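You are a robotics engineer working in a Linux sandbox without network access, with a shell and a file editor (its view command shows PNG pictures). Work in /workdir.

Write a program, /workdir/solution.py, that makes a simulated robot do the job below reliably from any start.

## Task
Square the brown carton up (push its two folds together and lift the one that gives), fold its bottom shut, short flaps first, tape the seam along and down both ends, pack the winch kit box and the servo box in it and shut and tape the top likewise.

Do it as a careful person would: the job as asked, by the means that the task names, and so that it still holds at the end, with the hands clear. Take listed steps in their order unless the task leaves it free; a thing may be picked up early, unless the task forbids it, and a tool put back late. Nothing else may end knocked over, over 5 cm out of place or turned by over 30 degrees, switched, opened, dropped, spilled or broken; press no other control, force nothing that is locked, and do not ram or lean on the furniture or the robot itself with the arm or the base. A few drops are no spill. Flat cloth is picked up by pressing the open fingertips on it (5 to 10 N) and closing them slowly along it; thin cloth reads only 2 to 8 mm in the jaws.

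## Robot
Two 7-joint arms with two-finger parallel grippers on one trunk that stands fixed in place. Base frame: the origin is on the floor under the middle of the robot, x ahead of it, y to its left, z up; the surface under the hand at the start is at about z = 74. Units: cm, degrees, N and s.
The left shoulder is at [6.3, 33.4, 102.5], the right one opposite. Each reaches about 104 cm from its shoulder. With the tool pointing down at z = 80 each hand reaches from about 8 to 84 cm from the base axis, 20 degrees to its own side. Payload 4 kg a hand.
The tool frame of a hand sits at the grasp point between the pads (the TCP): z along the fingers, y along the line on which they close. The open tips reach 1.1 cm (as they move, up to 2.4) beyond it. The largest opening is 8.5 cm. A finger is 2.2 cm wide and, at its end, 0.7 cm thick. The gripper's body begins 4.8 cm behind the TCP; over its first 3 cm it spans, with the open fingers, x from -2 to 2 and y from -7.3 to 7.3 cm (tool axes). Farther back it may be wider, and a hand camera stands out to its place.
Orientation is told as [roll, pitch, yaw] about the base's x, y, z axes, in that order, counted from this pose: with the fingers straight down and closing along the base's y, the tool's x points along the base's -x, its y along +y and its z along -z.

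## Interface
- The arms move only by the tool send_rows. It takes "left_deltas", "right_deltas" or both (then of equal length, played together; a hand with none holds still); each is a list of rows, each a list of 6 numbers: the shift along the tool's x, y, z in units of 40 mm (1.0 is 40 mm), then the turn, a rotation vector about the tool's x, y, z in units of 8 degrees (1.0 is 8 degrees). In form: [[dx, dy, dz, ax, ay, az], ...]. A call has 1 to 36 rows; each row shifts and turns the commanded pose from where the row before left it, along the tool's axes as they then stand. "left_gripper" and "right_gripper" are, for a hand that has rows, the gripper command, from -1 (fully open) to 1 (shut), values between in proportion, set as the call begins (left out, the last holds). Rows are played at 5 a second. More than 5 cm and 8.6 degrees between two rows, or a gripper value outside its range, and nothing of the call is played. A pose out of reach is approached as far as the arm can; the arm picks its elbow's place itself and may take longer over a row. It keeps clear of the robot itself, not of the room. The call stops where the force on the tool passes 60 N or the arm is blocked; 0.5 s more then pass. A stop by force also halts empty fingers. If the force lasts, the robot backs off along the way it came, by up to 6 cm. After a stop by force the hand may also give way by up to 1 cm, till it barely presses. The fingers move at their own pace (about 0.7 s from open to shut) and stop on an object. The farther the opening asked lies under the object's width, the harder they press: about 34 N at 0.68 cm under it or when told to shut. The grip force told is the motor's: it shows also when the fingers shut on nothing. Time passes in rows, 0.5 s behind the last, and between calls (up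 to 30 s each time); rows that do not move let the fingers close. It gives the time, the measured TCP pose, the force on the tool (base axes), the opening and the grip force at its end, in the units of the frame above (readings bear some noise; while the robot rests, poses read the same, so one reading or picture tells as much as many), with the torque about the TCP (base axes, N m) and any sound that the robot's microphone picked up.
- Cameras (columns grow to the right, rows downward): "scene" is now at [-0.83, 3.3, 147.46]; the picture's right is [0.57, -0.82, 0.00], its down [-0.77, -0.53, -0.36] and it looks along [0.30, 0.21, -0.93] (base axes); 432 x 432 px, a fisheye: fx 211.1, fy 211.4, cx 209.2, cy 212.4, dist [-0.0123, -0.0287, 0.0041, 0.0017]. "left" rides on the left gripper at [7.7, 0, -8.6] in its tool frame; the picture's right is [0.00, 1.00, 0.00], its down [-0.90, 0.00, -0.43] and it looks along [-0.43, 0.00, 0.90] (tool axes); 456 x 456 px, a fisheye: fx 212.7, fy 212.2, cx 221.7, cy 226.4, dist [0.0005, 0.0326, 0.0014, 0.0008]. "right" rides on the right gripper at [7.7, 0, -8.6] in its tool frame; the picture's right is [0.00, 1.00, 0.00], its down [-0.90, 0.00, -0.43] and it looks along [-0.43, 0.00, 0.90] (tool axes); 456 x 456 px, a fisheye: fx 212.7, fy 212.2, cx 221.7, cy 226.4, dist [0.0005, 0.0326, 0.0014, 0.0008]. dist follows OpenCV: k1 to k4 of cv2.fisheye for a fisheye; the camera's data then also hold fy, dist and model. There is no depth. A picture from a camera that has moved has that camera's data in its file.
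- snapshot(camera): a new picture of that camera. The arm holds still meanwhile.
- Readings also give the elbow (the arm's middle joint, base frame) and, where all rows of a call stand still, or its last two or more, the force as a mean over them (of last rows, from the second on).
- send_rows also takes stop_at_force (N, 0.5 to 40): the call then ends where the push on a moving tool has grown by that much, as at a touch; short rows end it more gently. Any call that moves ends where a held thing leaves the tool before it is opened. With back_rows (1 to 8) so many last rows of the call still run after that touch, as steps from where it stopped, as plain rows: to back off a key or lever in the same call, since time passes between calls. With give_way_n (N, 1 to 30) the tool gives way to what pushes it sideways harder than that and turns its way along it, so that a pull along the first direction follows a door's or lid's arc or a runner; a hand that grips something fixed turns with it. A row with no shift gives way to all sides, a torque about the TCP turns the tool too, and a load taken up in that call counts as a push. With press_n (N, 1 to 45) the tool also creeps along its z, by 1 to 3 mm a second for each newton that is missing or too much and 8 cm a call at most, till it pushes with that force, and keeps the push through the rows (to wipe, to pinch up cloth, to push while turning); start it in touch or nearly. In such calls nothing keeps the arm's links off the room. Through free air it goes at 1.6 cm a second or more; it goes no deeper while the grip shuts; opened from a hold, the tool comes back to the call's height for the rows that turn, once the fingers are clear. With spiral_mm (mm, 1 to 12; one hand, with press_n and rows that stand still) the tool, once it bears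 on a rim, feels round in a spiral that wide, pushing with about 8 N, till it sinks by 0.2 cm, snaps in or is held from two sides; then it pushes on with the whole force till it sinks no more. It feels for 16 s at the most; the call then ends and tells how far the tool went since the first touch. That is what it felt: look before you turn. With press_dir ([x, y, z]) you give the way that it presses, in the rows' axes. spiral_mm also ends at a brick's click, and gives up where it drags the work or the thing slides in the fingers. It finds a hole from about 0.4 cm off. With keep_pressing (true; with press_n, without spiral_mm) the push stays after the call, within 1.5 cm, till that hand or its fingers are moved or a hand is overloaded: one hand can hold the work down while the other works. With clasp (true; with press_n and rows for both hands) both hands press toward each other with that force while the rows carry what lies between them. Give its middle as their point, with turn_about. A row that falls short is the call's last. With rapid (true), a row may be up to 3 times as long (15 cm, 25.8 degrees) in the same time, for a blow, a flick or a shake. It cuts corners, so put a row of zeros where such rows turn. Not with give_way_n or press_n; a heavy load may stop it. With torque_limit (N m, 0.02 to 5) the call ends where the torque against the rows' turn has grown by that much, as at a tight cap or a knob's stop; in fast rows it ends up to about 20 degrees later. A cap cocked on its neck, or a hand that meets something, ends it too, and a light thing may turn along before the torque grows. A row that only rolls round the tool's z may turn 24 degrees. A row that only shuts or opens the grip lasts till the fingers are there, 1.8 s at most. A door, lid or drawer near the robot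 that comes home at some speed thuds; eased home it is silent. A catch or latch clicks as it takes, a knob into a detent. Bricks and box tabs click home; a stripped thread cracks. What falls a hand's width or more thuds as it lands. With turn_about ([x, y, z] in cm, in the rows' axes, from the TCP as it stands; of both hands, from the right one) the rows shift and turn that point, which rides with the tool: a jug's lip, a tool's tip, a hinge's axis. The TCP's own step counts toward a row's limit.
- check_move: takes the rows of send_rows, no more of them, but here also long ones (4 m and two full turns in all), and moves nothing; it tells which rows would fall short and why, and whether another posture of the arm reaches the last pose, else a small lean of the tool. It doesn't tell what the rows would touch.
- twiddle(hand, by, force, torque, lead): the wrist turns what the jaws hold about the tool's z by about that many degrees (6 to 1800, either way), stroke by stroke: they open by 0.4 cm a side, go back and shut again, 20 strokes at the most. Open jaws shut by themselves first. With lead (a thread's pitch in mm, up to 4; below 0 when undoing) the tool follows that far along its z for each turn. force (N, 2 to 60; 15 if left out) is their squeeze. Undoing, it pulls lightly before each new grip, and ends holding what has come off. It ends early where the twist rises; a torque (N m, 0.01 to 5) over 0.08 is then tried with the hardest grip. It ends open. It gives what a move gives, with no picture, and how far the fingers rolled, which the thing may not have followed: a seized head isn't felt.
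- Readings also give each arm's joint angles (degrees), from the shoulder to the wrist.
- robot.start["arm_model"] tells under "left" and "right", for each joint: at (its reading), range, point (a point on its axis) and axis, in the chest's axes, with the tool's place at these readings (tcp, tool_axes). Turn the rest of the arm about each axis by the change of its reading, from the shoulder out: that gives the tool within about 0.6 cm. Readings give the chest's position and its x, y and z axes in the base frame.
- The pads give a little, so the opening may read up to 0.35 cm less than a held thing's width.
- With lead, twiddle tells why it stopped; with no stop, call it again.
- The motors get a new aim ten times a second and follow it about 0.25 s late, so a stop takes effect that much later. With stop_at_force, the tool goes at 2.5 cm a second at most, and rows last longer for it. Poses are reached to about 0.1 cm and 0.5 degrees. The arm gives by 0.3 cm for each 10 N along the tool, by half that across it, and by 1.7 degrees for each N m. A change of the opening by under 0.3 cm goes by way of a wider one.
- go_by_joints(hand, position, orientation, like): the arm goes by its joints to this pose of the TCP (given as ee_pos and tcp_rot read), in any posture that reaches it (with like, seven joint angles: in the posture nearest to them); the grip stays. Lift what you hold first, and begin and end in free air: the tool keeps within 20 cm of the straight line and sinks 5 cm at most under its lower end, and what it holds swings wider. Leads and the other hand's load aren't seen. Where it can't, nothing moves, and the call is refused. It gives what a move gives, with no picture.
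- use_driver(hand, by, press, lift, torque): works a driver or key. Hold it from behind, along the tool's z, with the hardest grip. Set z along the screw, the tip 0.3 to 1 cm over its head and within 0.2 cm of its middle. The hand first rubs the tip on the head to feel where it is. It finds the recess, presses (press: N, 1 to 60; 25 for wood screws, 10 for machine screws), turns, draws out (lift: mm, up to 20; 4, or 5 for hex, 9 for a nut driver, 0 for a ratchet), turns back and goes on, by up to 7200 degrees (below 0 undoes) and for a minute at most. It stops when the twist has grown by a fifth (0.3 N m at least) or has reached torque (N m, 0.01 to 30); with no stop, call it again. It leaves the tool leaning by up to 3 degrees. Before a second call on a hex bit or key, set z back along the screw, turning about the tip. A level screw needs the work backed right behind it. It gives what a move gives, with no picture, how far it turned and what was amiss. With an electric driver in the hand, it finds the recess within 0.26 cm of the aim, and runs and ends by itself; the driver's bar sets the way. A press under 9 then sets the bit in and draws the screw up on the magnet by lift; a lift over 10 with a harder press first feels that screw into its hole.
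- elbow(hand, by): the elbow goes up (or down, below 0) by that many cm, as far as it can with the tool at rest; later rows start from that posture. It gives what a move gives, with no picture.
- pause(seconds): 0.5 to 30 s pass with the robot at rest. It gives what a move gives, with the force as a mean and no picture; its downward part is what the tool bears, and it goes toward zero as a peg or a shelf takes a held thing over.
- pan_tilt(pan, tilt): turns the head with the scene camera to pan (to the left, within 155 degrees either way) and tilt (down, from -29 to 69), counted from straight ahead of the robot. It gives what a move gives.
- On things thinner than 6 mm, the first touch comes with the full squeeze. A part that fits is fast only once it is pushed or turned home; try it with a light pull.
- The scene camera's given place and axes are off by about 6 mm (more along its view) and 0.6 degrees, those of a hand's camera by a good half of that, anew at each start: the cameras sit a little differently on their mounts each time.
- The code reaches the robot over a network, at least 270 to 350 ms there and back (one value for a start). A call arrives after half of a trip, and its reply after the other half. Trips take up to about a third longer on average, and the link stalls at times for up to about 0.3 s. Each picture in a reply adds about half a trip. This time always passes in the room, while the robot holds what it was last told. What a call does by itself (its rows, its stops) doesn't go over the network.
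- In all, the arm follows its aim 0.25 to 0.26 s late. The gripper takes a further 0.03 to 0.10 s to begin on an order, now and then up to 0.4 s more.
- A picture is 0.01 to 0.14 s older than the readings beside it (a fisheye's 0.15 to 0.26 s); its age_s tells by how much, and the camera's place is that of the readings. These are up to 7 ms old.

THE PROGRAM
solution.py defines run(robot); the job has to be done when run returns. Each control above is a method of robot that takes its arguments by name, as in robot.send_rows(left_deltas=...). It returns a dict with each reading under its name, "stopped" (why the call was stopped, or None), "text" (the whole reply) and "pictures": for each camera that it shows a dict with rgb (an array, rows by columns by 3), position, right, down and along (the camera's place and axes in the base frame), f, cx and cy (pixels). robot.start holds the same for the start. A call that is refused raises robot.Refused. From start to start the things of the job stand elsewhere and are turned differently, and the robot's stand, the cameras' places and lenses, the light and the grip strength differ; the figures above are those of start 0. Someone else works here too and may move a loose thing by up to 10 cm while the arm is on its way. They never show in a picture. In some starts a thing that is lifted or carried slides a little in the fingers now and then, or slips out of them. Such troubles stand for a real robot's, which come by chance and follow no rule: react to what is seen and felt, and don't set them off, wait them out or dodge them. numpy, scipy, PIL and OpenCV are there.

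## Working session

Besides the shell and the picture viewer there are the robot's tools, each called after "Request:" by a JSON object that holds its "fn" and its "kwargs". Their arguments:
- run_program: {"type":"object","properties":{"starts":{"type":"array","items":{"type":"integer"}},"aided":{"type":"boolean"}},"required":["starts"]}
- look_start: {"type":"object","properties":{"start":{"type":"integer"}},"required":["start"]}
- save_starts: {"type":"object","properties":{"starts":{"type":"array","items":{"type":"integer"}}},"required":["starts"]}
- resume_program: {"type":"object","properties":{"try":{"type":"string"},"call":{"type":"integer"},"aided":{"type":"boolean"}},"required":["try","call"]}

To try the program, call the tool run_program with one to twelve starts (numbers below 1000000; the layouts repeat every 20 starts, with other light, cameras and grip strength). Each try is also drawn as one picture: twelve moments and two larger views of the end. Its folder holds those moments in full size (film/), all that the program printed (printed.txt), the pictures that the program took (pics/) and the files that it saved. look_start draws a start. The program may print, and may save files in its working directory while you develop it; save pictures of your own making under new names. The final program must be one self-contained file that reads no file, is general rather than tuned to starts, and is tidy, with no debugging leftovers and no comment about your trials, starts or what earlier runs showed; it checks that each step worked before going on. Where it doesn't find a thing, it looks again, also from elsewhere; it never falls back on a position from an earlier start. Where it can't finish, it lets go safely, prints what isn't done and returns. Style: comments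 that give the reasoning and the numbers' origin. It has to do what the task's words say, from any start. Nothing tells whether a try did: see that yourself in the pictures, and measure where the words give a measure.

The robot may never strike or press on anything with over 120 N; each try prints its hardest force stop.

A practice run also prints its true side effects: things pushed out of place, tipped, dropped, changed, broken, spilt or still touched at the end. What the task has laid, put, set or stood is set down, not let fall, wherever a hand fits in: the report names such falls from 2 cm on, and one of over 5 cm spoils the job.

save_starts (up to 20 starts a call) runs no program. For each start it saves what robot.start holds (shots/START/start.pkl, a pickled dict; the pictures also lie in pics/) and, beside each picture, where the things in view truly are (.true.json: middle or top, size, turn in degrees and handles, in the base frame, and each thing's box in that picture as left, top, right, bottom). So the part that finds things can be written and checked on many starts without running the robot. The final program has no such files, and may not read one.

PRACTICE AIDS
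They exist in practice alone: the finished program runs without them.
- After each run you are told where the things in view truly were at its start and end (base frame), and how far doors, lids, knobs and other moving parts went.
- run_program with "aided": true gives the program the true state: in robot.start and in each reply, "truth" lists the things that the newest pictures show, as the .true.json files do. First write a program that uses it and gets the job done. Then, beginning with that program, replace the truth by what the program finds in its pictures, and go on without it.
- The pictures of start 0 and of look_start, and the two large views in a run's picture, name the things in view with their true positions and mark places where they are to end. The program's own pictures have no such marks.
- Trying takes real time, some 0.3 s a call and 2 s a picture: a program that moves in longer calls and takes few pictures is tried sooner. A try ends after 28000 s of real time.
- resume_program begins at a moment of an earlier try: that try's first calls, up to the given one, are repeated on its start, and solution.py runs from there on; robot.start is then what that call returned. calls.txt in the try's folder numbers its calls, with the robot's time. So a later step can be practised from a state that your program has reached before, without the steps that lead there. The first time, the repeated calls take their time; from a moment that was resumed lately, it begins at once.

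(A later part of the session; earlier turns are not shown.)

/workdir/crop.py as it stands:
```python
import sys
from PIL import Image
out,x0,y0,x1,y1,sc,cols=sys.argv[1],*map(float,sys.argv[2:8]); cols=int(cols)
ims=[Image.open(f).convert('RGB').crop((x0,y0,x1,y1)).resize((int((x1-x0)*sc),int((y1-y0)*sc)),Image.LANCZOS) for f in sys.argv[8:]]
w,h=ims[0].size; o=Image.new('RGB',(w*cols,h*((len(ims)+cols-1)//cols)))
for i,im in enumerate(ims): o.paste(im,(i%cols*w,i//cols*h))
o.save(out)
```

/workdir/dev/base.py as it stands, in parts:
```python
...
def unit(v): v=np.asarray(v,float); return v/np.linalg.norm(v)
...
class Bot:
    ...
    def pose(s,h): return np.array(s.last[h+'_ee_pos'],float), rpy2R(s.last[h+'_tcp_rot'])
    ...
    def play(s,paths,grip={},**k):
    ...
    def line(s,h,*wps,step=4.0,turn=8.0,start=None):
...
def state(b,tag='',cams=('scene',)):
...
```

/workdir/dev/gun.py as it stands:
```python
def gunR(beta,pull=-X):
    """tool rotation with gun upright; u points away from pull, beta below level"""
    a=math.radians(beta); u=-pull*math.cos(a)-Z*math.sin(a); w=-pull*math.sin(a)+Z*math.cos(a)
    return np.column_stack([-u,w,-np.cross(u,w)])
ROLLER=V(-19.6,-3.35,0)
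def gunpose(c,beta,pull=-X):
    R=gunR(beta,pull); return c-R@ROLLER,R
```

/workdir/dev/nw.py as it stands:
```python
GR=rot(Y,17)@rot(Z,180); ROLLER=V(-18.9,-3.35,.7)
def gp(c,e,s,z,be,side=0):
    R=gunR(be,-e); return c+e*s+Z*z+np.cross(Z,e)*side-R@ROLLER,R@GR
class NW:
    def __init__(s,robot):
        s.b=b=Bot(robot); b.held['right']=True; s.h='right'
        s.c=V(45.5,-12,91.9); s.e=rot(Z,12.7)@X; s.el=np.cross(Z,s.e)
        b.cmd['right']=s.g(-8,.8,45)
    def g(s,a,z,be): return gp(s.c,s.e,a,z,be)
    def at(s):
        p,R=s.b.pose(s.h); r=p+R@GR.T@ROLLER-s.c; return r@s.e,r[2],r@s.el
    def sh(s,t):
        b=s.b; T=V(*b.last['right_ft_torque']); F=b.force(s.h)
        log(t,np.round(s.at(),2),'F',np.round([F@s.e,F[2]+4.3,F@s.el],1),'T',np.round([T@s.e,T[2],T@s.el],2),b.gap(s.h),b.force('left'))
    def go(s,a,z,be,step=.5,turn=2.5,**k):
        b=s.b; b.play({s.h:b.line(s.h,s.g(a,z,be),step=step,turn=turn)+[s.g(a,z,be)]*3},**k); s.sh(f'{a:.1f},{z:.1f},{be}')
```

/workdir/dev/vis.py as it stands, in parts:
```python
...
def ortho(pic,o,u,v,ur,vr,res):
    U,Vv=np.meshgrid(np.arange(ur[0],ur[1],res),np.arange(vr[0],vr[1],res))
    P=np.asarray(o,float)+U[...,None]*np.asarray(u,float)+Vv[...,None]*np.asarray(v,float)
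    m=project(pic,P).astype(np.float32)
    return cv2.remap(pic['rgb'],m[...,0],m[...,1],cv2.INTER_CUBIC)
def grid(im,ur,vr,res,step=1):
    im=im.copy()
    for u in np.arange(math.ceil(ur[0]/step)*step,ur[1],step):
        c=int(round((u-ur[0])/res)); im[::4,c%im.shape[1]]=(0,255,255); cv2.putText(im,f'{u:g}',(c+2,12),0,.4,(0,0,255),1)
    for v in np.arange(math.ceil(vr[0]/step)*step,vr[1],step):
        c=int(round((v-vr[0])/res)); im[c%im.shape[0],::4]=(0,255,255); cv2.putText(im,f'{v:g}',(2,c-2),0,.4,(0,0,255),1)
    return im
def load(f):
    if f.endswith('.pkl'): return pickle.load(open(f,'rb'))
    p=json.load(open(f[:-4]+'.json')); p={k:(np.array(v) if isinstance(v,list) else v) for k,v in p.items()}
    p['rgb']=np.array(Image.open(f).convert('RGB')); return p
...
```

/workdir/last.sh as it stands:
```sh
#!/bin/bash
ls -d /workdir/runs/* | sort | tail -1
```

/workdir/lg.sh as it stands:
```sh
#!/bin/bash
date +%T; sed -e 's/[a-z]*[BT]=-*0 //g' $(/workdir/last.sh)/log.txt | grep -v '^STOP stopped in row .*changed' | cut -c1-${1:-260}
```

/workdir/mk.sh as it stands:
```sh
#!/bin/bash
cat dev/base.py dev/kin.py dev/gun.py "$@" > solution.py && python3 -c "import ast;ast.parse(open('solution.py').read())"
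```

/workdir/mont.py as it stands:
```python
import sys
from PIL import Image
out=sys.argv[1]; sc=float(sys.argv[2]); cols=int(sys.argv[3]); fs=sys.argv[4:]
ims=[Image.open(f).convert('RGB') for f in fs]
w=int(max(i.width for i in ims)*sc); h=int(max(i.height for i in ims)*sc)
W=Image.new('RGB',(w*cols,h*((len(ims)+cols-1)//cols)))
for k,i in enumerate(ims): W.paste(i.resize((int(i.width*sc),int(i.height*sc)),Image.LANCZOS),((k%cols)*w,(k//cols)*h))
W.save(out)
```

```bash
cd /workdir; for r in 025 026 032 037 038; do echo "== $r"; sed -e 's/[a-z]*[BT]=-*0 //g' runs/${r}_start12/log.txt | cut -c1-170 | grep -v '^enter' | tail -32; done; python3 crop.py tmp/m.png 150 110 290 260 4 3 runs/041_start12/[abc]_scene.png
```

```text
== 025
[press] #1 L [40.0, -13.0, 93.4] F[-1.0, 1.5, 13.7] g6.72 R [43.3, -51.8, 106.9] F[0.2, -0.1, -4.5] g2.18
[up] #4 L [40.0, -13.0, 93.4] F[0.0, -0.7, 15.2] g6.79 q[36, 46, -38, 67, 27, 75, 109] R [65.4, -13.0, 119.6] F[-0.4, -0.4, -4.3] g2.18 q[-36, 67, -76, 62, -27, 67, 91]
<t0> backB=90 backW=93 frontB=90 frontT=1 leftB=91 leftW=87 rightW=87 | [46.7, -20.7, 86.6] yaw 0.0 tilt 90
STOP stopped in row 9 (right hand): the force on the tool changed by as muc
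[wall] #6 L [40.0, -13.0, 93.4] F[-1.7, 0.0, 15.7] g6.79 R [62.7, -12.8, 106.5] F[0.9, 0.2, -3.8] g2.18
<t1> backB=90 backW=93 frontB=90 frontT=1 leftB=91 leftW=87 rightW=87 | [46.7, -20.7, 86.6] yaw 0.0 tilt 90
TEXT 7 ['heard: rip']
[wall] #7 L [40.0, -13.0, 93.4] F[-0.9, 2.0, 14.9] g6.79 R [62.6, -12.8, 106.6] F[4.2, -0.1, -4.1] g2.19
[corner] #8 L [40.0, -13.0, 93.4] F[0.4, 0.3, 15.5] g6.79 R [62.6, -12.8, 111.7] F[2.6, -0.7, -3.6] g2.19
<t2> backB=90 backW=93 frontB=90 leftB=91 leftW=87 rightW=87 | [46.7, -20.7, 86.6] yaw 0.0 tilt 90
TEXT 9 ['heard: rip']
[top] #9 L [40.0, -13.0, 93.4] F[-1.0, 1.1, 16.3] g6.79 R [61.8, -12.7, 112.6] F[4.8, 0.4, -1.2] g2.19
<t3> backB=90 backW=93 frontB=90 leftB=91 leftW=87 rightW=87 | [46.7, -20.7, 86.6] yaw 0.0 tilt 90
TEXT 10 ['heard: rip, rip']
[top] #10 L [40.0, -13.0, 93.4] F[-0.6, 1.7, 14.9] g6.79 R [54.5, -12.6, 112.9] F[1.3, 0.2, 3.9] g2.19
<t4> backB=90 backW=93 frontB=90 leftB=91 leftW=87 rightW=87 | [46.7, -20.7, 86.6] yaw 0.0 tilt 90
['brown carton', 'winch kit box', 'brown carton inside', 'servo box', 'brown carton left bottom flap', 'brown carton front bottom flap', 'brown carton left wall', 'brown 
[lift] #11 L [40.0, -13.0, 93.4] F[-0.4, 0.4, 14.9] g6.79 R [59.7, -12.6, 119.6] F[-0.4, 0.3, -3.5] g2.19
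<t5> backB=90 backW=93 frontB=90 leftB=91 leftW=87 rightW=87 | [46.7, -20.7, 86.6] yaw 0.0 tilt 90
['brown carton', 'winch kit box', 'brown carton inside', 'servo box', 'brown carton left bottom flap', 'brown carton front bottom flap', 'brown carton left wall', 'brown 
== 026
STOP stopped in row 3 (left hand): the held thing left the tool; the comman
<a> backB=90 backW=93 frontB=90 frontT=1 leftB=91 leftW=87 rightW=87 | [46.7, -20.7, 86.6] yaw 0.0 tilt 90
<b> backB=90 backW=93 frontB=90 frontT=1 leftB=91 leftW=87 rightW=87 | [46.7, -20.7, 86.6] yaw 0.0 tilt 90
<c> backB=90 backW=93 frontB=90 frontT=1 leftB=91 leftW=87 rightB=90 rightW=87 | [46.7, -20.7, 86.6] yaw 0.0 tilt 90
TEXT 5 ['left hand out of reach, approached as far as the arm can: row 4 (row 4: the arm is stretched; short by 0.4 cm and 1.0 degrees)']
LAG left 2.7 [3.0, 93.9, -41.6, 12.0, -42.2, 107.2, 103.5] 
<d> backB=90 backW=93 frontB=90 frontT=1 leftB=91 leftW=87 rightB=90 rightW=87 | [46.7, -20.7, 86.6] yaw 0.0 tilt 90
<e> backB=90 backW=93 frontB=90 frontT=1 leftB=91 leftW=87 rightB=90 rightW=87 | [46.7, -20.7, 86.6] yaw 0.0 tilt 90
== 032
[hold] #15 L [40.1, -22.3, 93.9] F[0.6, -0.1, 10.5] g8.11 q[38, 54, -60, 70, -116, -74, -70] R [63.4, -14.5, 120.4] F[-0.6, 0.9, -3.7] g2.22 q[-25, 75, -61, 48, -51, 95, 
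<hold> backB=54 backT=3 backW=92 frontB=85 leftB=91 leftW=88 
STOP stopped in row 11 (right hand): the force on the tool changed by as mu
[wall] #17 L [40.1, -22.4, 93.3] F[-0.6, -2.0, 13.1] g8.17 q[37, 54, -60, 71, -115, -72, -71] R [59.8, -15.6, 106.1] F[1.9, 0.4, -4.0] g2.22 q[-30, 83, -57, 59, -44, 94, 
s0 11.241799365199325
TEXT 18 ['heard: rip, rip']
[top] #19 L [39.9, -22.5, 93.3] F[-2.2, -1.2, 12.6] g8.17 R [52.4, -18.1, 112.6] F[8.2, 2.9, -1.6] g2.85
<t1> backB=58 backT=5 backW=92 frontB=90 leftB=91 leftW=88 
LAG left 1.5 [37.2, 50.9, -61.3, 67.9, -117.9, -75.6, -68.2] 
[hold2] #23 L [44.1, -14.4, 94.6] F[-0.8, 1.7, 7.8] g7.17 R [52.0, -18.2, 112.3] F[2.0, -1.1, -6.1] g2.21
<t2> backB=81 backT=-1 backW=90 frontB=34 leftB=91 leftW=90 rightB=105 | [42.4, -26.3, 86.6] yaw 27.0 tilt 90
LAG right 2.3 [-64.0, 73.3, -70.1, 109.0, -26.3, 88.4, -18.8] 
LAG right 2.9 [-69.6, 74.3, -72.4, 114.4, -22.8, 87.6, -12.8] 
[near] #25 L [41.8, -15.9, 97.4] F[-26.4, -11.9, 23.0] g7.52 q[2, 56, -84, 97, -111, -46, -26] R [24.9, -26.5, 110.2] F[17.0, 9.1, 41.4] g2.37 q[-70, 74, -72, 114, -23, 8
<t3> backB=90 backT=3 backW=93 frontB=35 frontT=3 leftB=93 | [31.4, -28.5, 88.0] yaw 3.0 tilt 91
[corner] #26 L [44.1, -14.5, 93.2] F[-0.4, -0.2, 0.0] g7.04 R [20.2, -28.2, 106.8] F[0.1, 0.8, -0.4] g2.21
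<t4> backB=50 backT=5 backW=93 frontB=44 frontT=3 leftB=92 leftT=1 leftW=87 rightB=116 
[down] #27 L [44.1, -14.4, 92.7] F[-0.6, 0.4, 0.0] g7.04 q[2, 58, -78, 99, -104, -44, -30] R [20.1, -28.1, 100.9] F[0.1, 3.3, 11.1] g2.22 q[-74, 84, -63, 118, -8, 86, -6]
<t5> backB=21 backT=5 backW=93 frontB=90 leftB=92 leftT=2 leftW=87 
[b45] #28 L [44.1, -14.4, 92.7] F[0.0, 0.3, 0.7] g7.04 R [21.9, -27.5, 102.0] F[0.0, 1.9, 4.3] g2.3
<b45> backB=18 backT=5 backW=93 frontB=90 leftB=92 leftT=2 leftW=87 
[b52] #29 L [44.1, -14.4, 92.7] F[0.3, 0.5, -0.3] g7.04 R [23.7, -27.0, 103.2] F[1.1, 2.4, 3.0] g2.23
<b52> backB=16 backT=5 backW=93 frontB=90 leftB=92 leftT=2 leftW=87 
[b58] #30 L [44.1, -14.4, 92.7] F[0.1, -0.3, -0.7] g7.04 R [25.2, -26.6, 104.0] F[1.1, 2.0, 0.5] g2.23
<b58> backB=15 backT=5 backW=93 frontB=90 leftB=92 leftT=2 leftW=87 
[b65] #31 L [44.1, -14.4, 92.7] F[0.1, 0.4, 0.1] g7.04 R [27.0, -25.9, 104.9] F[-2.0, 0.5, -0.9] g2.23
<b65> backB=18 backT=6 backW=93 frontB=90 leftB=92 leftT=1 leftW=87 
TEXT 32 ['heard: snap']
[b75] #32 L [44.1, -14.5, 92.7] F[-0.6, -0.1, 0.7] g7.04 R [27.5, -26.0, 105.6] F[3.1, 1.9, 2.8] g2.23
<b75> backB=16 backT=4 backW=93 frontB=90 leftB=92 leftT=1 leftW=87 
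[away] #33 L [44.1, -14.5, 92.7] F[0.1, -1.1, -0.4] g7.04 R [26.5, -26.2, 109.8] F[0.6, -1.1, -3.7] g2.19
<t6> backB=26 backT=6 backW=93 frontB=58 leftB=92 leftT=1 leftW=87 rightB=104 
== 037
[hold] #7 L [39.5, -14.1, 93.6] F[-0.7, 0.6, 10.5] g8.2 q[28, 41, -53, 90, 55, 56, -66] R [63.8, -8.8, 119.6] F[-0.1, 0.3, -4.1] g2.22 q[-25, 73, -64, 56, -49, 82, -76]
<hold> backB=88 backT=1 backW=92 frontB=87 leftB=91 leftW=88 rightB=90 rightW=88 | [47.1, -19.8, 86.6] yaw 12.0 tilt 90
STOP stopped in row 10 (right hand): the force on the tool changed by as mu
[wall] #9 L [39.6, -14.1, 93.3] F[-0.7, 0.5, 13.1] g8.21 q[29, 41, -52, 90, 55, 56, -66] R [61.0, -9.2, 104.7] F[1.1, -0.8, -3.9] g2.22 q[-28, 84, -60, 65, -44, 81, -60]
s0 12.416857804445286
TEXT 10 ['heard: rip, rip, rip']
TEXT 11 ['heard: rip, rip']
[top] #11 L [39.6, -14.1, 93.2] F[-0.6, -0.2, 12.4] g8.21 R [53.9, -10.6, 112.0] F[0.9, 0.8, 3.3] g2.22
<t1> backB=90 backW=92 frontB=90 leftB=91 leftW=88 rightB=90 rightW=88 | [47.1, -19.9, 86.6] yaw 12.0 tilt 90
[hold2] #16 L [44.3, -6.5, 93.7] F[-0.2, 1.9, 11.6] g7.1 q[-11, 49, -74, 106, 57, 32, -8] R [54.0, -10.6, 112.0] F[0.0, 0.2, -4.9] g2.22 q[-37, 74, -63, 83, -48, 75, -60]
<t2> backB=90 backT=-1 backW=92 frontB=90 leftB=91 leftW=88 rightB=90 rightW=88 | [47.1, -20.0, 86.6] yaw 12.0 tilt 90
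TEXT 17 ['heard: rip, rip']
[near] #17 L [44.3, -6.5, 93.7] F[0.8, 1.3, 11.3] g7.1 q[-11, 49, -74, 106, 57, 32, -8] R [44.2, -13.0, 112.3] F[0.9, -0.5, 0.4] g2.22 q[-46, 72, -67, 99, -44, 72, -42]
TEXT 18 ['heard: rip, rip']
[near] #18 L [44.3, -6.6, 93.7] F[-1.3, 0.7, 11.4] g7.1 q[-11, 49, -74, 106, 57, 32, -8] R [35.5, -15.0, 111.3] F[-0.4, 0.2, -3.8] g2.22 q[-54, 73, -70, 112, -38, 69, -27
TEXT 19 ['heard: rip, rip']
[near] #19 L [44.3, -6.6, 93.7] F[0.2, -0.2, 12.6] g7.1 q[-11, 49, -74, 106, 57, 32, -8] R [27.2, -16.8, 108.9] F[-0.4, 0.4, 0.8] g2.22 q[-62, 75, -72, 123, -30, 66, -13]
<t3> backB=90 backT=-1 backW=92 frontB=90 leftB=91 leftW=88 rightB=90 rightW=88 | [47.1, -20.0, 86.6] yaw 12.0 tilt 90
== 038
TEXT 1 ['heard: snap, rip, rip, rip']
corner [-12.47  -0.29   0.03] F [-3.5  1.3] 2.22 [-0.1  1.4 12.2]
d1 [-12.46  -0.69   0.04] F [-7.5 11. ] 2.22 [ 0.2 -0.6 11.7]
down [-14.71  -4.63   0.46] F [-16.7  28.7] 2.83 [ 1.8  0.9 11.1]
<t5> backB=90 backW=92 frontB=90 leftW=88 
b48 [-13.84  -8.86  -0.48] F [-0.8 -0.7] 2.26 [ 1.3  0.1 11.9]
b54 [-12.74  -6.16  -0.03] F [0.  0.3] 2.26 [ 2.2  1.5 12.1]
TEXT 6 ['heard: snap']
b60 [-13.17  -6.24   0.2 ] F [-3.1  2.6] 2.26 [ 1.1  0.8 12.6]
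b66 [-13.87  -6.18  -0.08] F [-3.9  2.7] 2.19 [ 2.1  1.  12.1]
b72 [-14.75  -6.11   0.01] F [-4.4  6.3] 2.19 [ 1.9  0.3 11.2]
b78 [-15.98  -6.09   0.2 ] F [-7.1  9.9] 2.19 [ 1.7  1.4 11.6]
<t6> backB=90 backW=92 frontB=90 leftW=88 
away [-15.85  -3.48  -0.24] F [-0.  -0.4] 2.19 [ 1.8  1.  11.5]
up [-16.84   7.65  -0.03] F [ 0.1 -0.4] 2.19 [ 1.3  0.8 11.6]
<t7> backB=90 backW=92 frontB=90 leftB=91 leftW=88 rightB=90 rightW=88 | [47.5, -19.9, 86.6] yaw 13.0 tilt 90
```

View /workdir/tmp/m.png

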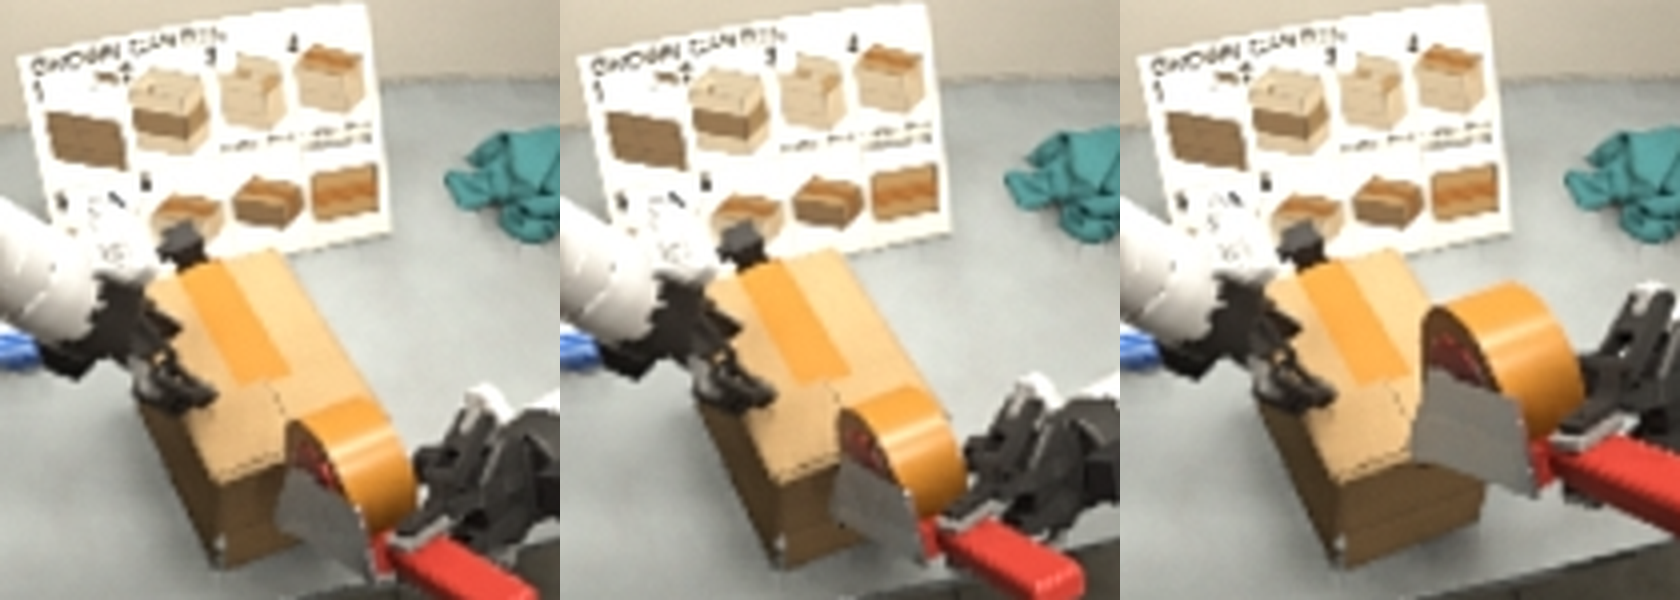

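```bash
cd /workdir; cat > tmp/o.py <<'E'
import sys; sys.path.insert(0,'dev')
from vis import *
a=math.radians(12.7); e=np.array([math.cos(a),math.sin(a),0]); el=np.array([-e[1],e[0],0])
ims=[]
for f in sys.argv[1:]:
    p=load(f)
    im=ortho(p,[45.5,-12,91.9],-el,-e,(-10,10),(-14,18),.06)
    ims.append(grid(im,(-10,10),(-14,18),.06,2))
Image.fromarray(np.hstack(ims)).save('tmp/m.png')
E
python3 tmp/o.py runs/037_start12/t3_scene.pkl runs/038_start12/t7_scene.pkl runs/039_start12/t5_scene.pkl runs/041_start12/a_scene.pkl  runs/041_start12/c_scene.pkl
```

```text
(no output)
```

View /workdir/tmp/m.png

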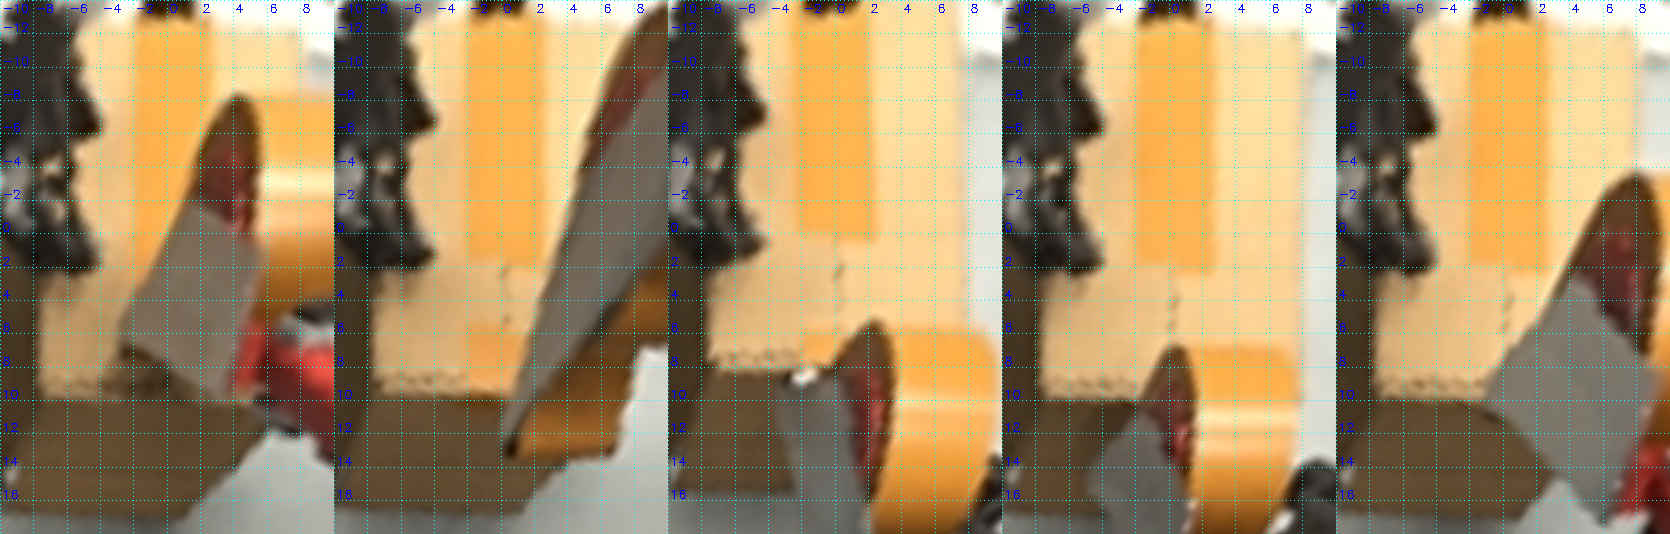

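```bash
cd /workdir; tail -32 runs/037_start12/calls.txt | cut -c1-150
```

```text
115 308.6 s go_by_joints
116 310.8 s send_rows
117 312.3 s send_rows
118 312.6 s snapshot
119 321.3 s send_rows
120 324.7 s send_rows
121 326.7 s send_rows
122 327.0 s snapshot
123 327.6 s snapshot
124 329.6 s send_rows
125 334.1 s go_by_joints
126 335.1 s send_rows
127 337.2 s send_rows
128 338.4 s send_rows
129 342.5 s send_rows
130 344.1 s send_rows
131 344.4 s snapshot
132 347.2 s send_rows
133 350.0 s send_rows
134 354.7 s send_rows
135 357.3 s send_rows
136 357.6 s snapshot
137 359.0 s send_rows
138 360.3 s send_rows
139 361.9 s send_rows
140 365.6 s send_rows
141 367.8 s send_rows
142 368.1 s snapshot
143 372.3 s send_rows
144 375.7 s send_rows
145 379.1 s send_rows
146 379.5 s snapshot
```

```bash
cd /workdir; cat >> dev/nw.py <<'E'
    def pr(s,a,z,be,d,f,step=.7,turn=2.5,n=0):
        b=s.b; h=s.h; b.cmd[h]=b.pose(h); p=s.at()
        a=p[0] if a is None else a; z=p[1] if z is None else z
        b.play({h:b.line(h,s.g(a,z,be),step=step,turn=turn)+[s.g(a,z,be)]*n},press_n=f,press_dir=[float(x) for x in b.cmd[h][1].T@unit(d)]); s.sh(f'p {a:.1f},{z:.1f},{be}')
E
cat > dev/e29.py <<'E'
def run(robot):
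    n=NW(robot); b=n.b; go=n.go; e=n.e
    b.cmd['right']=b.pose('right'); n.sh('start')
    n.pr(None,None,90,-Z,6,n=3)
    for s,be in ((2,80),(-1,68),(-4,56),(-7,45),(-10.6,40)): n.pr(s,None,be,-Z,6)
    state(b,'a')
    B=40; s1=-11.1
    b.cmd['right']=b.pose('right')
    for a in np.radians([0,20,40,60,80]): go(s1-1.1*math.sin(a),1.1*math.cos(a)-.35,B,step=.3)
    for d in (-.6,-1,-1.5,-2,-3): go(-12.35,d,B,step=.3)
    state(b,'b')
E
./mk.sh dev/nw.py dev/e29.py
```

```text
(no output)
```

Request:
{"fn": "resume_program", "kwargs": {"try": "runs/037_start12", "call": 142, "aided": true}}

```text
start 12: the program ran to its end; ended at 404 s after 18 calls; force stops 0; side effects: carton back bottom is still touched; tape gun is still touched; picture: runs/042_start12/film.png
truly, at the start (base frame, cm): brown carton middle [45.1, -6.7, 74.2], turned -95.0 degrees; winch kit box middle [37.9, 28.0, 76.2], turned 30.0 degrees; brown carton inside top [40.6, -6.3, 81.8], turned -95.0 degrees; servo box middle [63.9, 11.1, 75.8], turned 85.0 degrees; brown carton back top flap middle [52.7, -22.4, 75.1], turned to 0.0 degrees (shut 90.0, open 0.0); brown carton back wall middle [43.8, -21.6, 75.1], turned to 178.0 degrees (shut 90.0, open 0.0); brown carton front top flap middle [53.9, -7.4, 74.2], turned to 0.0 degrees (shut 90.0, open 0.0); brown carton left top flap middle [53.8, -3.9, 74.8], turned to 0.0 degrees (shut 90.0, open 0.0); brown carton back bottom flap middle [35.0, -20.9, 75.1], turned to 0.0 degrees (shut 90.0, open 0.0); brown carton left wall middle [45.4, -3.2, 74.8], turned to 2.0 degrees (shut 90.0, open 0.0); brown carton front bottom flap middle [36.2, -6.0, 74.2], turned to 0.0 degrees (shut 90.0, open 0.0); brown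 carton left bottom flap middle [36.9, -2.5, 74.8], turned to 0.0 degrees (shut 90.0, open 0.0); carton leaflet middle [82.1, -16.5, 87.3], turned -84.0 degrees; red tape gun middle [48.0, -48.9, 76.9], turned 14.0 degrees; teal club t-shirt middle [80.1, 28.1, 77.8]
truly, at the end (base frame, cm): winch kit box middle [37.9, 28.0, 76.2], turned 30.0 degrees; brown carton inside top [45.5, -12.5, 91.1], turned 12.0 degrees; servo box middle [63.9, 11.1, 75.8], turned 85.0 degrees; brown carton back bottom flap middle [45.2, -8.6, 91.7], turned to 90.3 degrees (shut 90.0, open 0.0); brown carton back wall middle [44.4, -4.9, 86.6], turned to 92.1 degrees (shut 90.0, open 0.0); red tape gun middle [25.0, -16.4, 103.3], turned 13.0 degrees; brown carton front bottom flap middle [46.3, -16.3, 91.7], turned to 90.3 degrees (shut 90.0, open 0.0); brown carton left wall middle [34.8, -14.8, 86.6], turned to 88.0 degrees (shut 90.0, open 0.0); brown carton back top flap middle [44.4, -4.8, 77.8], turned to -0.6 degrees (shut 90.0, open 0.0); brown carton left top flap middle [34.8, -14.8, 78.1], turned to -0.0 degrees (shut 90.0, open 0.0); brown carton right top flap middle [56.7, -10.1, 78.1], turned to -0.0 degrees (shut 90.0, open 0.0); carton leaflet middle [82.1, -16.5, 87.3], turned -84.0 degrees
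truly, parts that move: brown carton back top flap turns from 90 (shut) to 0 (open) degrees: 0 at the start, -1 to 1 on the way, -0.6 at the end; brown carton back wall turns from 90 (shut) to 0 (open) degrees: 178 at the start, 92.1 to 178 on the way, 92.1 at the end; brown carton front top flap turns from 90 (shut) to 0 (open) degrees: 0 at the start, 0 to 2.2 on the way, 2.2 at the end; brown carton left top flap turns from 90 (shut) to 0 (open) degrees: 0 at the start, 0 to 0 on the way, -0 at the end; brown carton back bottom flap turns from 90 (shut) to 0 (open) degrees: 0 at the start, 0 to 90.3 on the way, 90.3 at the end; brown carton left wall turns from 90 (shut) to 0 (open) degrees: 2 at the start, 2 to 88 on the way, 88 at the end; brown carton front bottom flap turns from 90 (shut) to 0 (open) degrees: 0 at the start, 0 to 90.4 on the way, 90.3 at the end; brown carton left bottom flap turns from 90 (shut) to 0 (open) degrees: 0 at the start, 0 to 91.5 on the way, 91.4 at the end
```

```bash
cd /workdir; ./lg.sh 200; python3 tmp/o.py $(./last.sh)/[ab]_scene.pkl
```

```text
21:23:23
start [4.88 1.27 0.08] F [ 0.1 -0.1 -0.8] T [-0.04  0.02  0.05] 2.22 [-0.2  0.6 11.3]
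p 4.9,1.3,90 [4.81 1.23 0.04] F [0.4 7.  0.5] T [ 0.03 -0.01  0.18] 2.22 [-0.2  1.3 12.2]
TEXT 2 ['heard: rip']
p 2.0,1.2,80 [2.23 1.21 0.1 ] F [1.  7.3 0.1] T [0.   0.   0.02] 2.22 [ 0.  -0.9 11.9]
TEXT 3 ['heard: rip, rip']
p -1.0,1.2,68 [-1.03  1.17  0.01] F [0.7 6.5 0.6] T [ 0.01  0.02 -0.18] 2.22 [-0.5  0.6 12.8]
TEXT 4 ['heard: rip']
p -4.0,1.2,56 [-4.    1.14  0.02] F [-0.2  4.6 -0.2] T [ 0.01  0.03 -0.19] 2.22 [-1.1  0.5 11.9]
p -7.0,1.1,45 [-7.15  1.11 -0.16] F [ 0.2  2.9 -0.5] T [ 0.04  0.03 -0.01] 2.22 [-0.4  0.7 12. ]
p -10.6,1.1,40 [-10.48   1.11  -0.  ] F [0.4 3.3 0.3] T [-0.05 -0.01 -0.05] 2.22 [-0.8  1.  12.7]
<a> backB=90 backT=-1 backW=92 frontB=90 leftW=88 
TEXT 7 ['heard: snap, rip']
-11.1,0.8,40 [-10.89   1.04   0.12] F [ 0.4  8.2 -0.2] T [-0.11 -0.03 -0.7 ] 2.22 [-0.3  0.7 11.7]
-11.5,0.7,40 [-11.41   0.97   0.16] F [-2.   8.5  0. ] T [-0.12 -0.02 -0.45] 2.22 [ 1.2  0.4 12.1]
-11.8,0.5,40 [-12.11   0.35   0.23] F [-3.3  2.5  0. ] T [-0.03  0.03  0.34] 2.22 [ 0.6  1.3 12.6]
-12.1,0.2,40 [-12.36   0.12   0.13] F [-2.4  2.9  0.5] T [-0.02  0.05  0.34] 2.22 [-0.4  0.  11.8]
-12.2,-0.2,40 [-12.56  -0.45   0.11] F [-2.4  0.6  0.6] T [ 0.02 -0.03  0.57] 2.22 [-0.2  0.3 12. ]
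TEXT 12 ['heard: rip']
-12.3,-0.6,40 [-12.55  -0.75   0.02] F [-2.8  2.2 -0.2] T [-0.06 -0.05  0.36] 2.22 [-0.3  0.5 12.7]
-12.3,-1.0,40 [-12.54  -0.77   0.04] F [-3.8  7.  -1. ] T [-0.21 -0.14 -0.07] 2.22 [-0.1 -0.3 11.7]
-12.3,-1.5,40 [-12.63  -0.89   0.16] F [-6.1 11.8  0.3] T [-0.2  -0.09 -0.51] 2.22 [ 0.1  1.  12.5]
-12.3,-2.0,40 [-12.71  -1.03   0.29] F [-9.8 18.  -0.7] T [-0.18 -0.17 -0.86] 2.22 [ 0.8  0.1 11.7]
LAG right 1.6 [-65.8, 77.6, -66.1, 131.1, -22.0, 63.6, 0.3] 
-12.3,-3.0,40 [-12.94  -1.41   0.63] F [-17.   27.   -0.5] T [-0.16 -0.06 -1.34] 2.26 [ 0.3  0.6 11.5]
<b> backB=90 backT=-1 backW=92 frontB=90 leftW=88 
```

View /workdir/tmp/m.png

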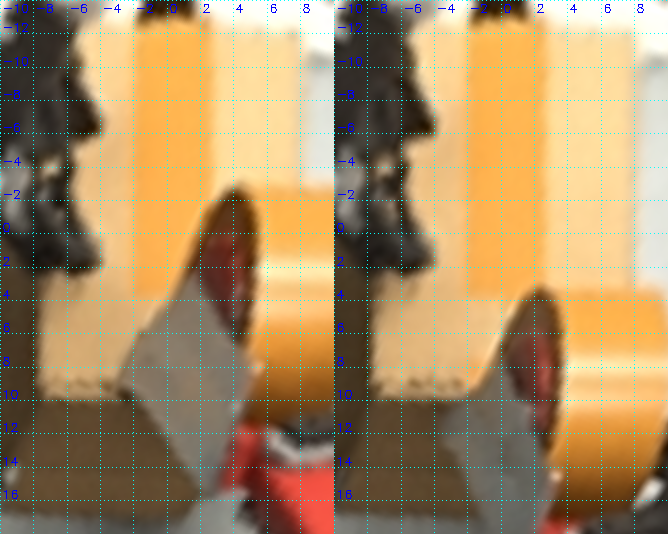

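```bash
cd /workdir; ls runs/025_start12 runs/026_start12; python3 mont.py tmp/m.png 1.5 3 runs/025_start12/t4_left.png runs/025_start12/t5_left.png runs/026_start12/[cde]_left.png runs/038_start12/t7_left.png
```

```text
runs/025_start12:
calls.txt
film
film.png
log.txt
pics
printed.txt
solution.py
t0_scene.pkl
t0_scene.png
t1_right.pkl
t1_right.png
t1_scene.pkl
t1_scene.png
t2_scene.pkl
t2_scene.png
t3_scene.pkl
t3_scene.png
t4_left.pkl
t4_left.png
t4_right.pkl
t4_right.png
t4_scene.pkl
t4_scene.png
t5_left.pkl
t5_left.png
t5_right.pkl
t5_right.png
t5_scene.pkl
t5_scene.png

runs/026_start12:
a_scene.pkl
a_scene.png
b_scene.pkl
b_scene.png
c_left.pkl
c_left.png
calls.txt
d_left.pkl
d_left.png
e_left.pkl
e_left.png
film
film.png
log.txt
pics
printed.txt
solution.py
```

View /workdir/tmp/m.png

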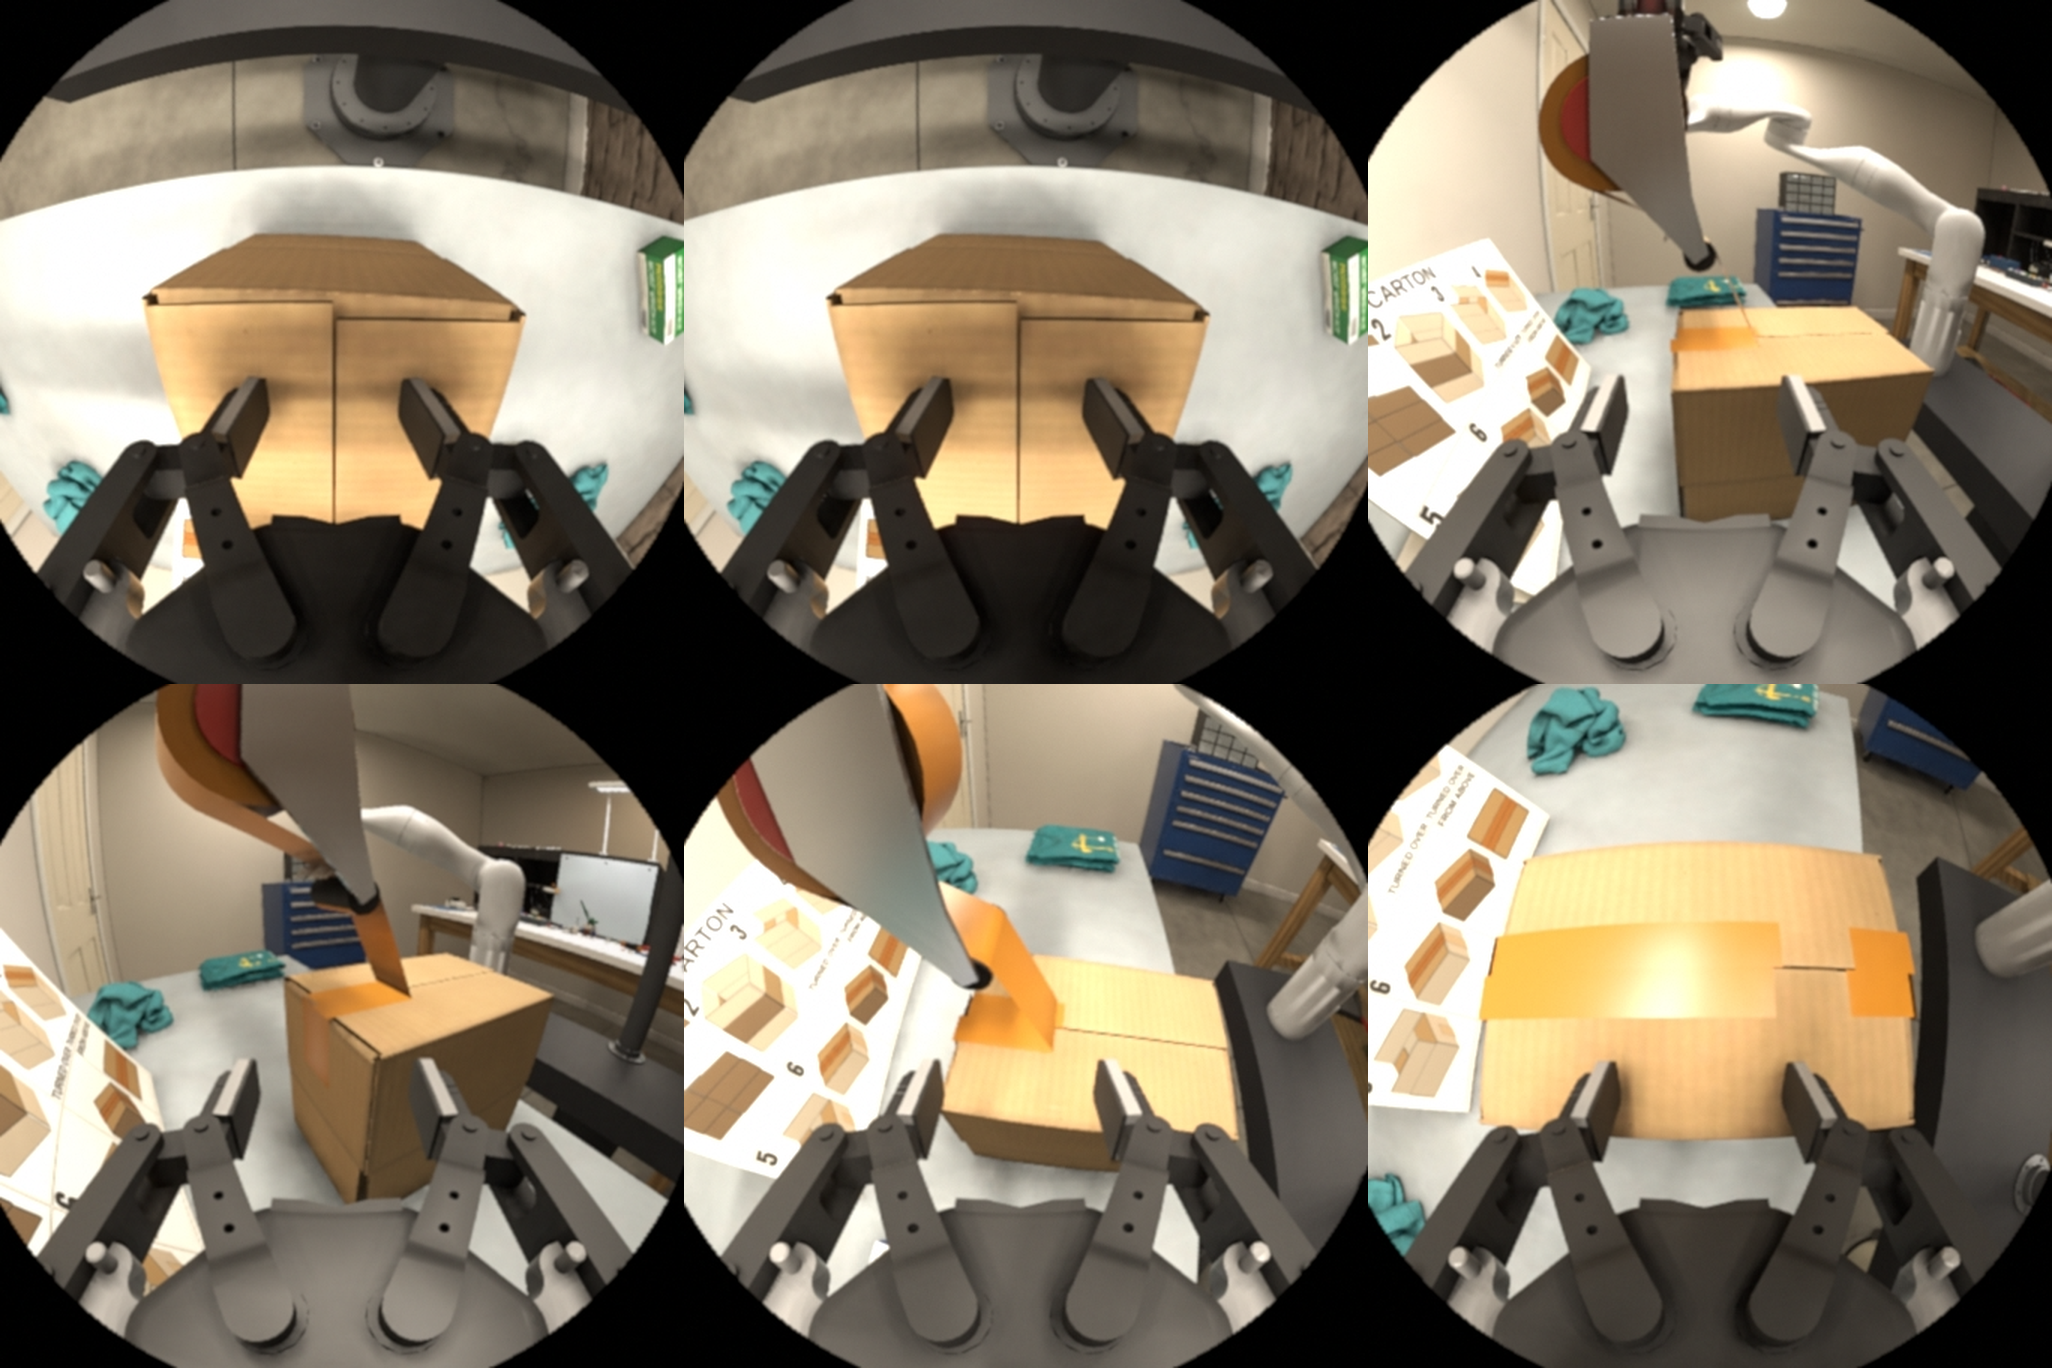

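```bash
cd /workdir; cat > dev/e29.py <<'E'
def run(robot):
    n=NW(robot); b=n.b; go=n.go; e=n.e
    b.cmd['right']=b.pose('right'); n.sh('start')
    n.pr(None,None,90,-Z,8,n=3)
    for s,be in ((2,80),(-1,68),(-4,56),(-7,45),(-10.6,40)): n.pr(s,None,be,-Z,10)
    state(b,'a',('scene','left'))
    B=40; s1=-11.1
    b.cmd['right']=b.pose('right')
    for a in np.radians([20,40,60,80]): go(s1-1.0*math.sin(a),1.0*math.cos(a)-.35,B,step=.3)
    go(-12.9,-.8,B); go(-12.9,-2,B); go(-12.2,-2,B,step=.2)
    for d in (-2.3,-2.6,-3,-3.5): go(-12.2,d,B,step=.3)
    state(b,'b')
    go(-12.9,-3,B); go(-12.9,-6,B); go(-12.0,-6,B,step=.2)
    for d in (-5,-4,-3,-2): go(-11.9,d,B)
    go(-14,2,B); go(-14,8,B); state(b,'c',('scene','left'))
E
./mk.sh dev/nw.py dev/e29.py
```

```text
(no output)
```

Request:
{"fn": "resume_program", "kwargs": {"try": "runs/037_start12", "call": 142, "aided": true}}

```text
start 12: the program ran to its end; ended at 430 s after 31 calls; force stops 0; side effects: carton back bottom is still touched; tape gun is still touched; picture: runs/043_start12/film.png
truly, at the start (base frame, cm): brown carton middle [45.1, -6.7, 74.2], turned -95.0 degrees; winch kit box middle [37.9, 28.0, 76.2], turned 30.0 degrees; brown carton inside top [40.6, -6.3, 81.8], turned -95.0 degrees; servo box middle [63.9, 11.1, 75.8], turned 85.0 degrees; brown carton back top flap middle [52.7, -22.4, 75.1], turned to 0.0 degrees (shut 90.0, open 0.0); brown carton back wall middle [43.8, -21.6, 75.1], turned to 178.0 degrees (shut 90.0, open 0.0); brown carton front top flap middle [53.9, -7.4, 74.2], turned to 0.0 degrees (shut 90.0, open 0.0); brown carton left top flap middle [53.8, -3.9, 74.8], turned to 0.0 degrees (shut 90.0, open 0.0); brown carton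 back bottom flap middle [35.0, -20.9, 75.1], turned to 0.0 degrees (shut 90.0, open 0.0); brown carton left wall middle [45.4, -3.2, 74.8], turned to 2.0 degrees (shut 90.0, open 0.0); brown carton front bottom flap middle [36.2, -6.0, 74.2], turned to 0.0 degrees (shut 90.0, open 0.0); brown carton left bottom flap middle [36.9, -2.5, 74.8], turned to 0.0 degrees (shut 90.0, open 0.0); carton leaflet middle [82.1, -16.5, 87.3], turned -84.0 degrees; red tape gun middle [48.0, -48.9, 76.9], turned 14.0 degrees; teal club t-shirt middle [80.1, 28.1, 77.8]
truly, at the end (base frame, cm): brown carton middle [47.2, -20.0, 86.6], turned 12.0 degrees; winch kit box middle [37.9, 28.0, 76.2], turned 30.0 degrees; brown carton inside top [45.5, -12.5, 91.1], turned 12.0 degrees; servo box middle [63.9, 11.1, 75.8], turned 85.0 degrees; brown carton back bottom flap middle [45.2, -8.7, 91.7], turned to 90.3 degrees (shut 90.0, open 0.0); brown carton back wall middle [44.4, -4.9, 86.6], turned to 92.1 degrees (shut 90.0, open 0.0); red tape gun middle [24.6, -16.8, 112.6], turned 13.0 degrees; brown carton left bottom flap middle [38.6, -14.2, 91.2], turned to 91.4 degrees (shut 90.0, open 0.0); brown carton right bottom flap middle [53.0, -10.8, 91.3], turned to 90.4 degrees (shut 90.0, open 0.0); brown carton front bottom flap middle [46.4, -16.3, 91.7], turned to 90.2 degrees (shut 90.0, open 0.0); brown carton left wall middle [34.8, -14.9, 86.6], turned to 87.9 degrees (shut 90.0, open 0.0); brown carton right wall middle [56.7, -10.1, 86.6], turned to 87.9 degrees (shut 90.0, open 0.0); brown carton back top flap middle [44.4, -4.9, 77.8], turned to -0.9 degrees (shut 90.0, open 0.0); brown carton left top flap middle [34.8, -14.9, 78.1], turned to -0.0 degrees (shut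 90.0, open 0.0); carton leaflet middle [82.1, -16.5, 87.3], turned -84.0 degrees
truly, parts that move: brown carton back top flap turns from 90 (shut) to 0 (open) degrees: 0 at the start, -1 to 0 on the way, -0.9 at the end; brown carton back wall turns from 90 (shut) to 0 (open) degrees: 178 at the start, 92.1 to 178 on the way, 92.1 at the end; brown carton front top flap turns from 90 (shut) to 0 (open) degrees: 0 at the start, 0 to 0 on the way, 0 at the end; brown carton left top flap turns from 90 (shut) to 0 (open) degrees: 0 at the start, 0 to 0 on the way, -0 at the end; brown carton back bottom flap turns from 90 (shut) to 0 (open) degrees: 0 at the start, 0 to 90.3 on the way, 90.3 at the end; brown carton left wall turns from 90 (shut) to 0 (open) degrees: 2 at the start, 2 to 87.9 on the way, 87.9 at the end; brown carton front bottom flap turns from 90 (shut) to 0 (open) degrees: 0 at the start, 0 to 90.4 on the way, 90.2 at the end; brown carton left bottom flap turns from 90 (shut) to 0 (open) degrees: 0 at the start, 0 to 91.4 on the way, 91.4 at the end
```

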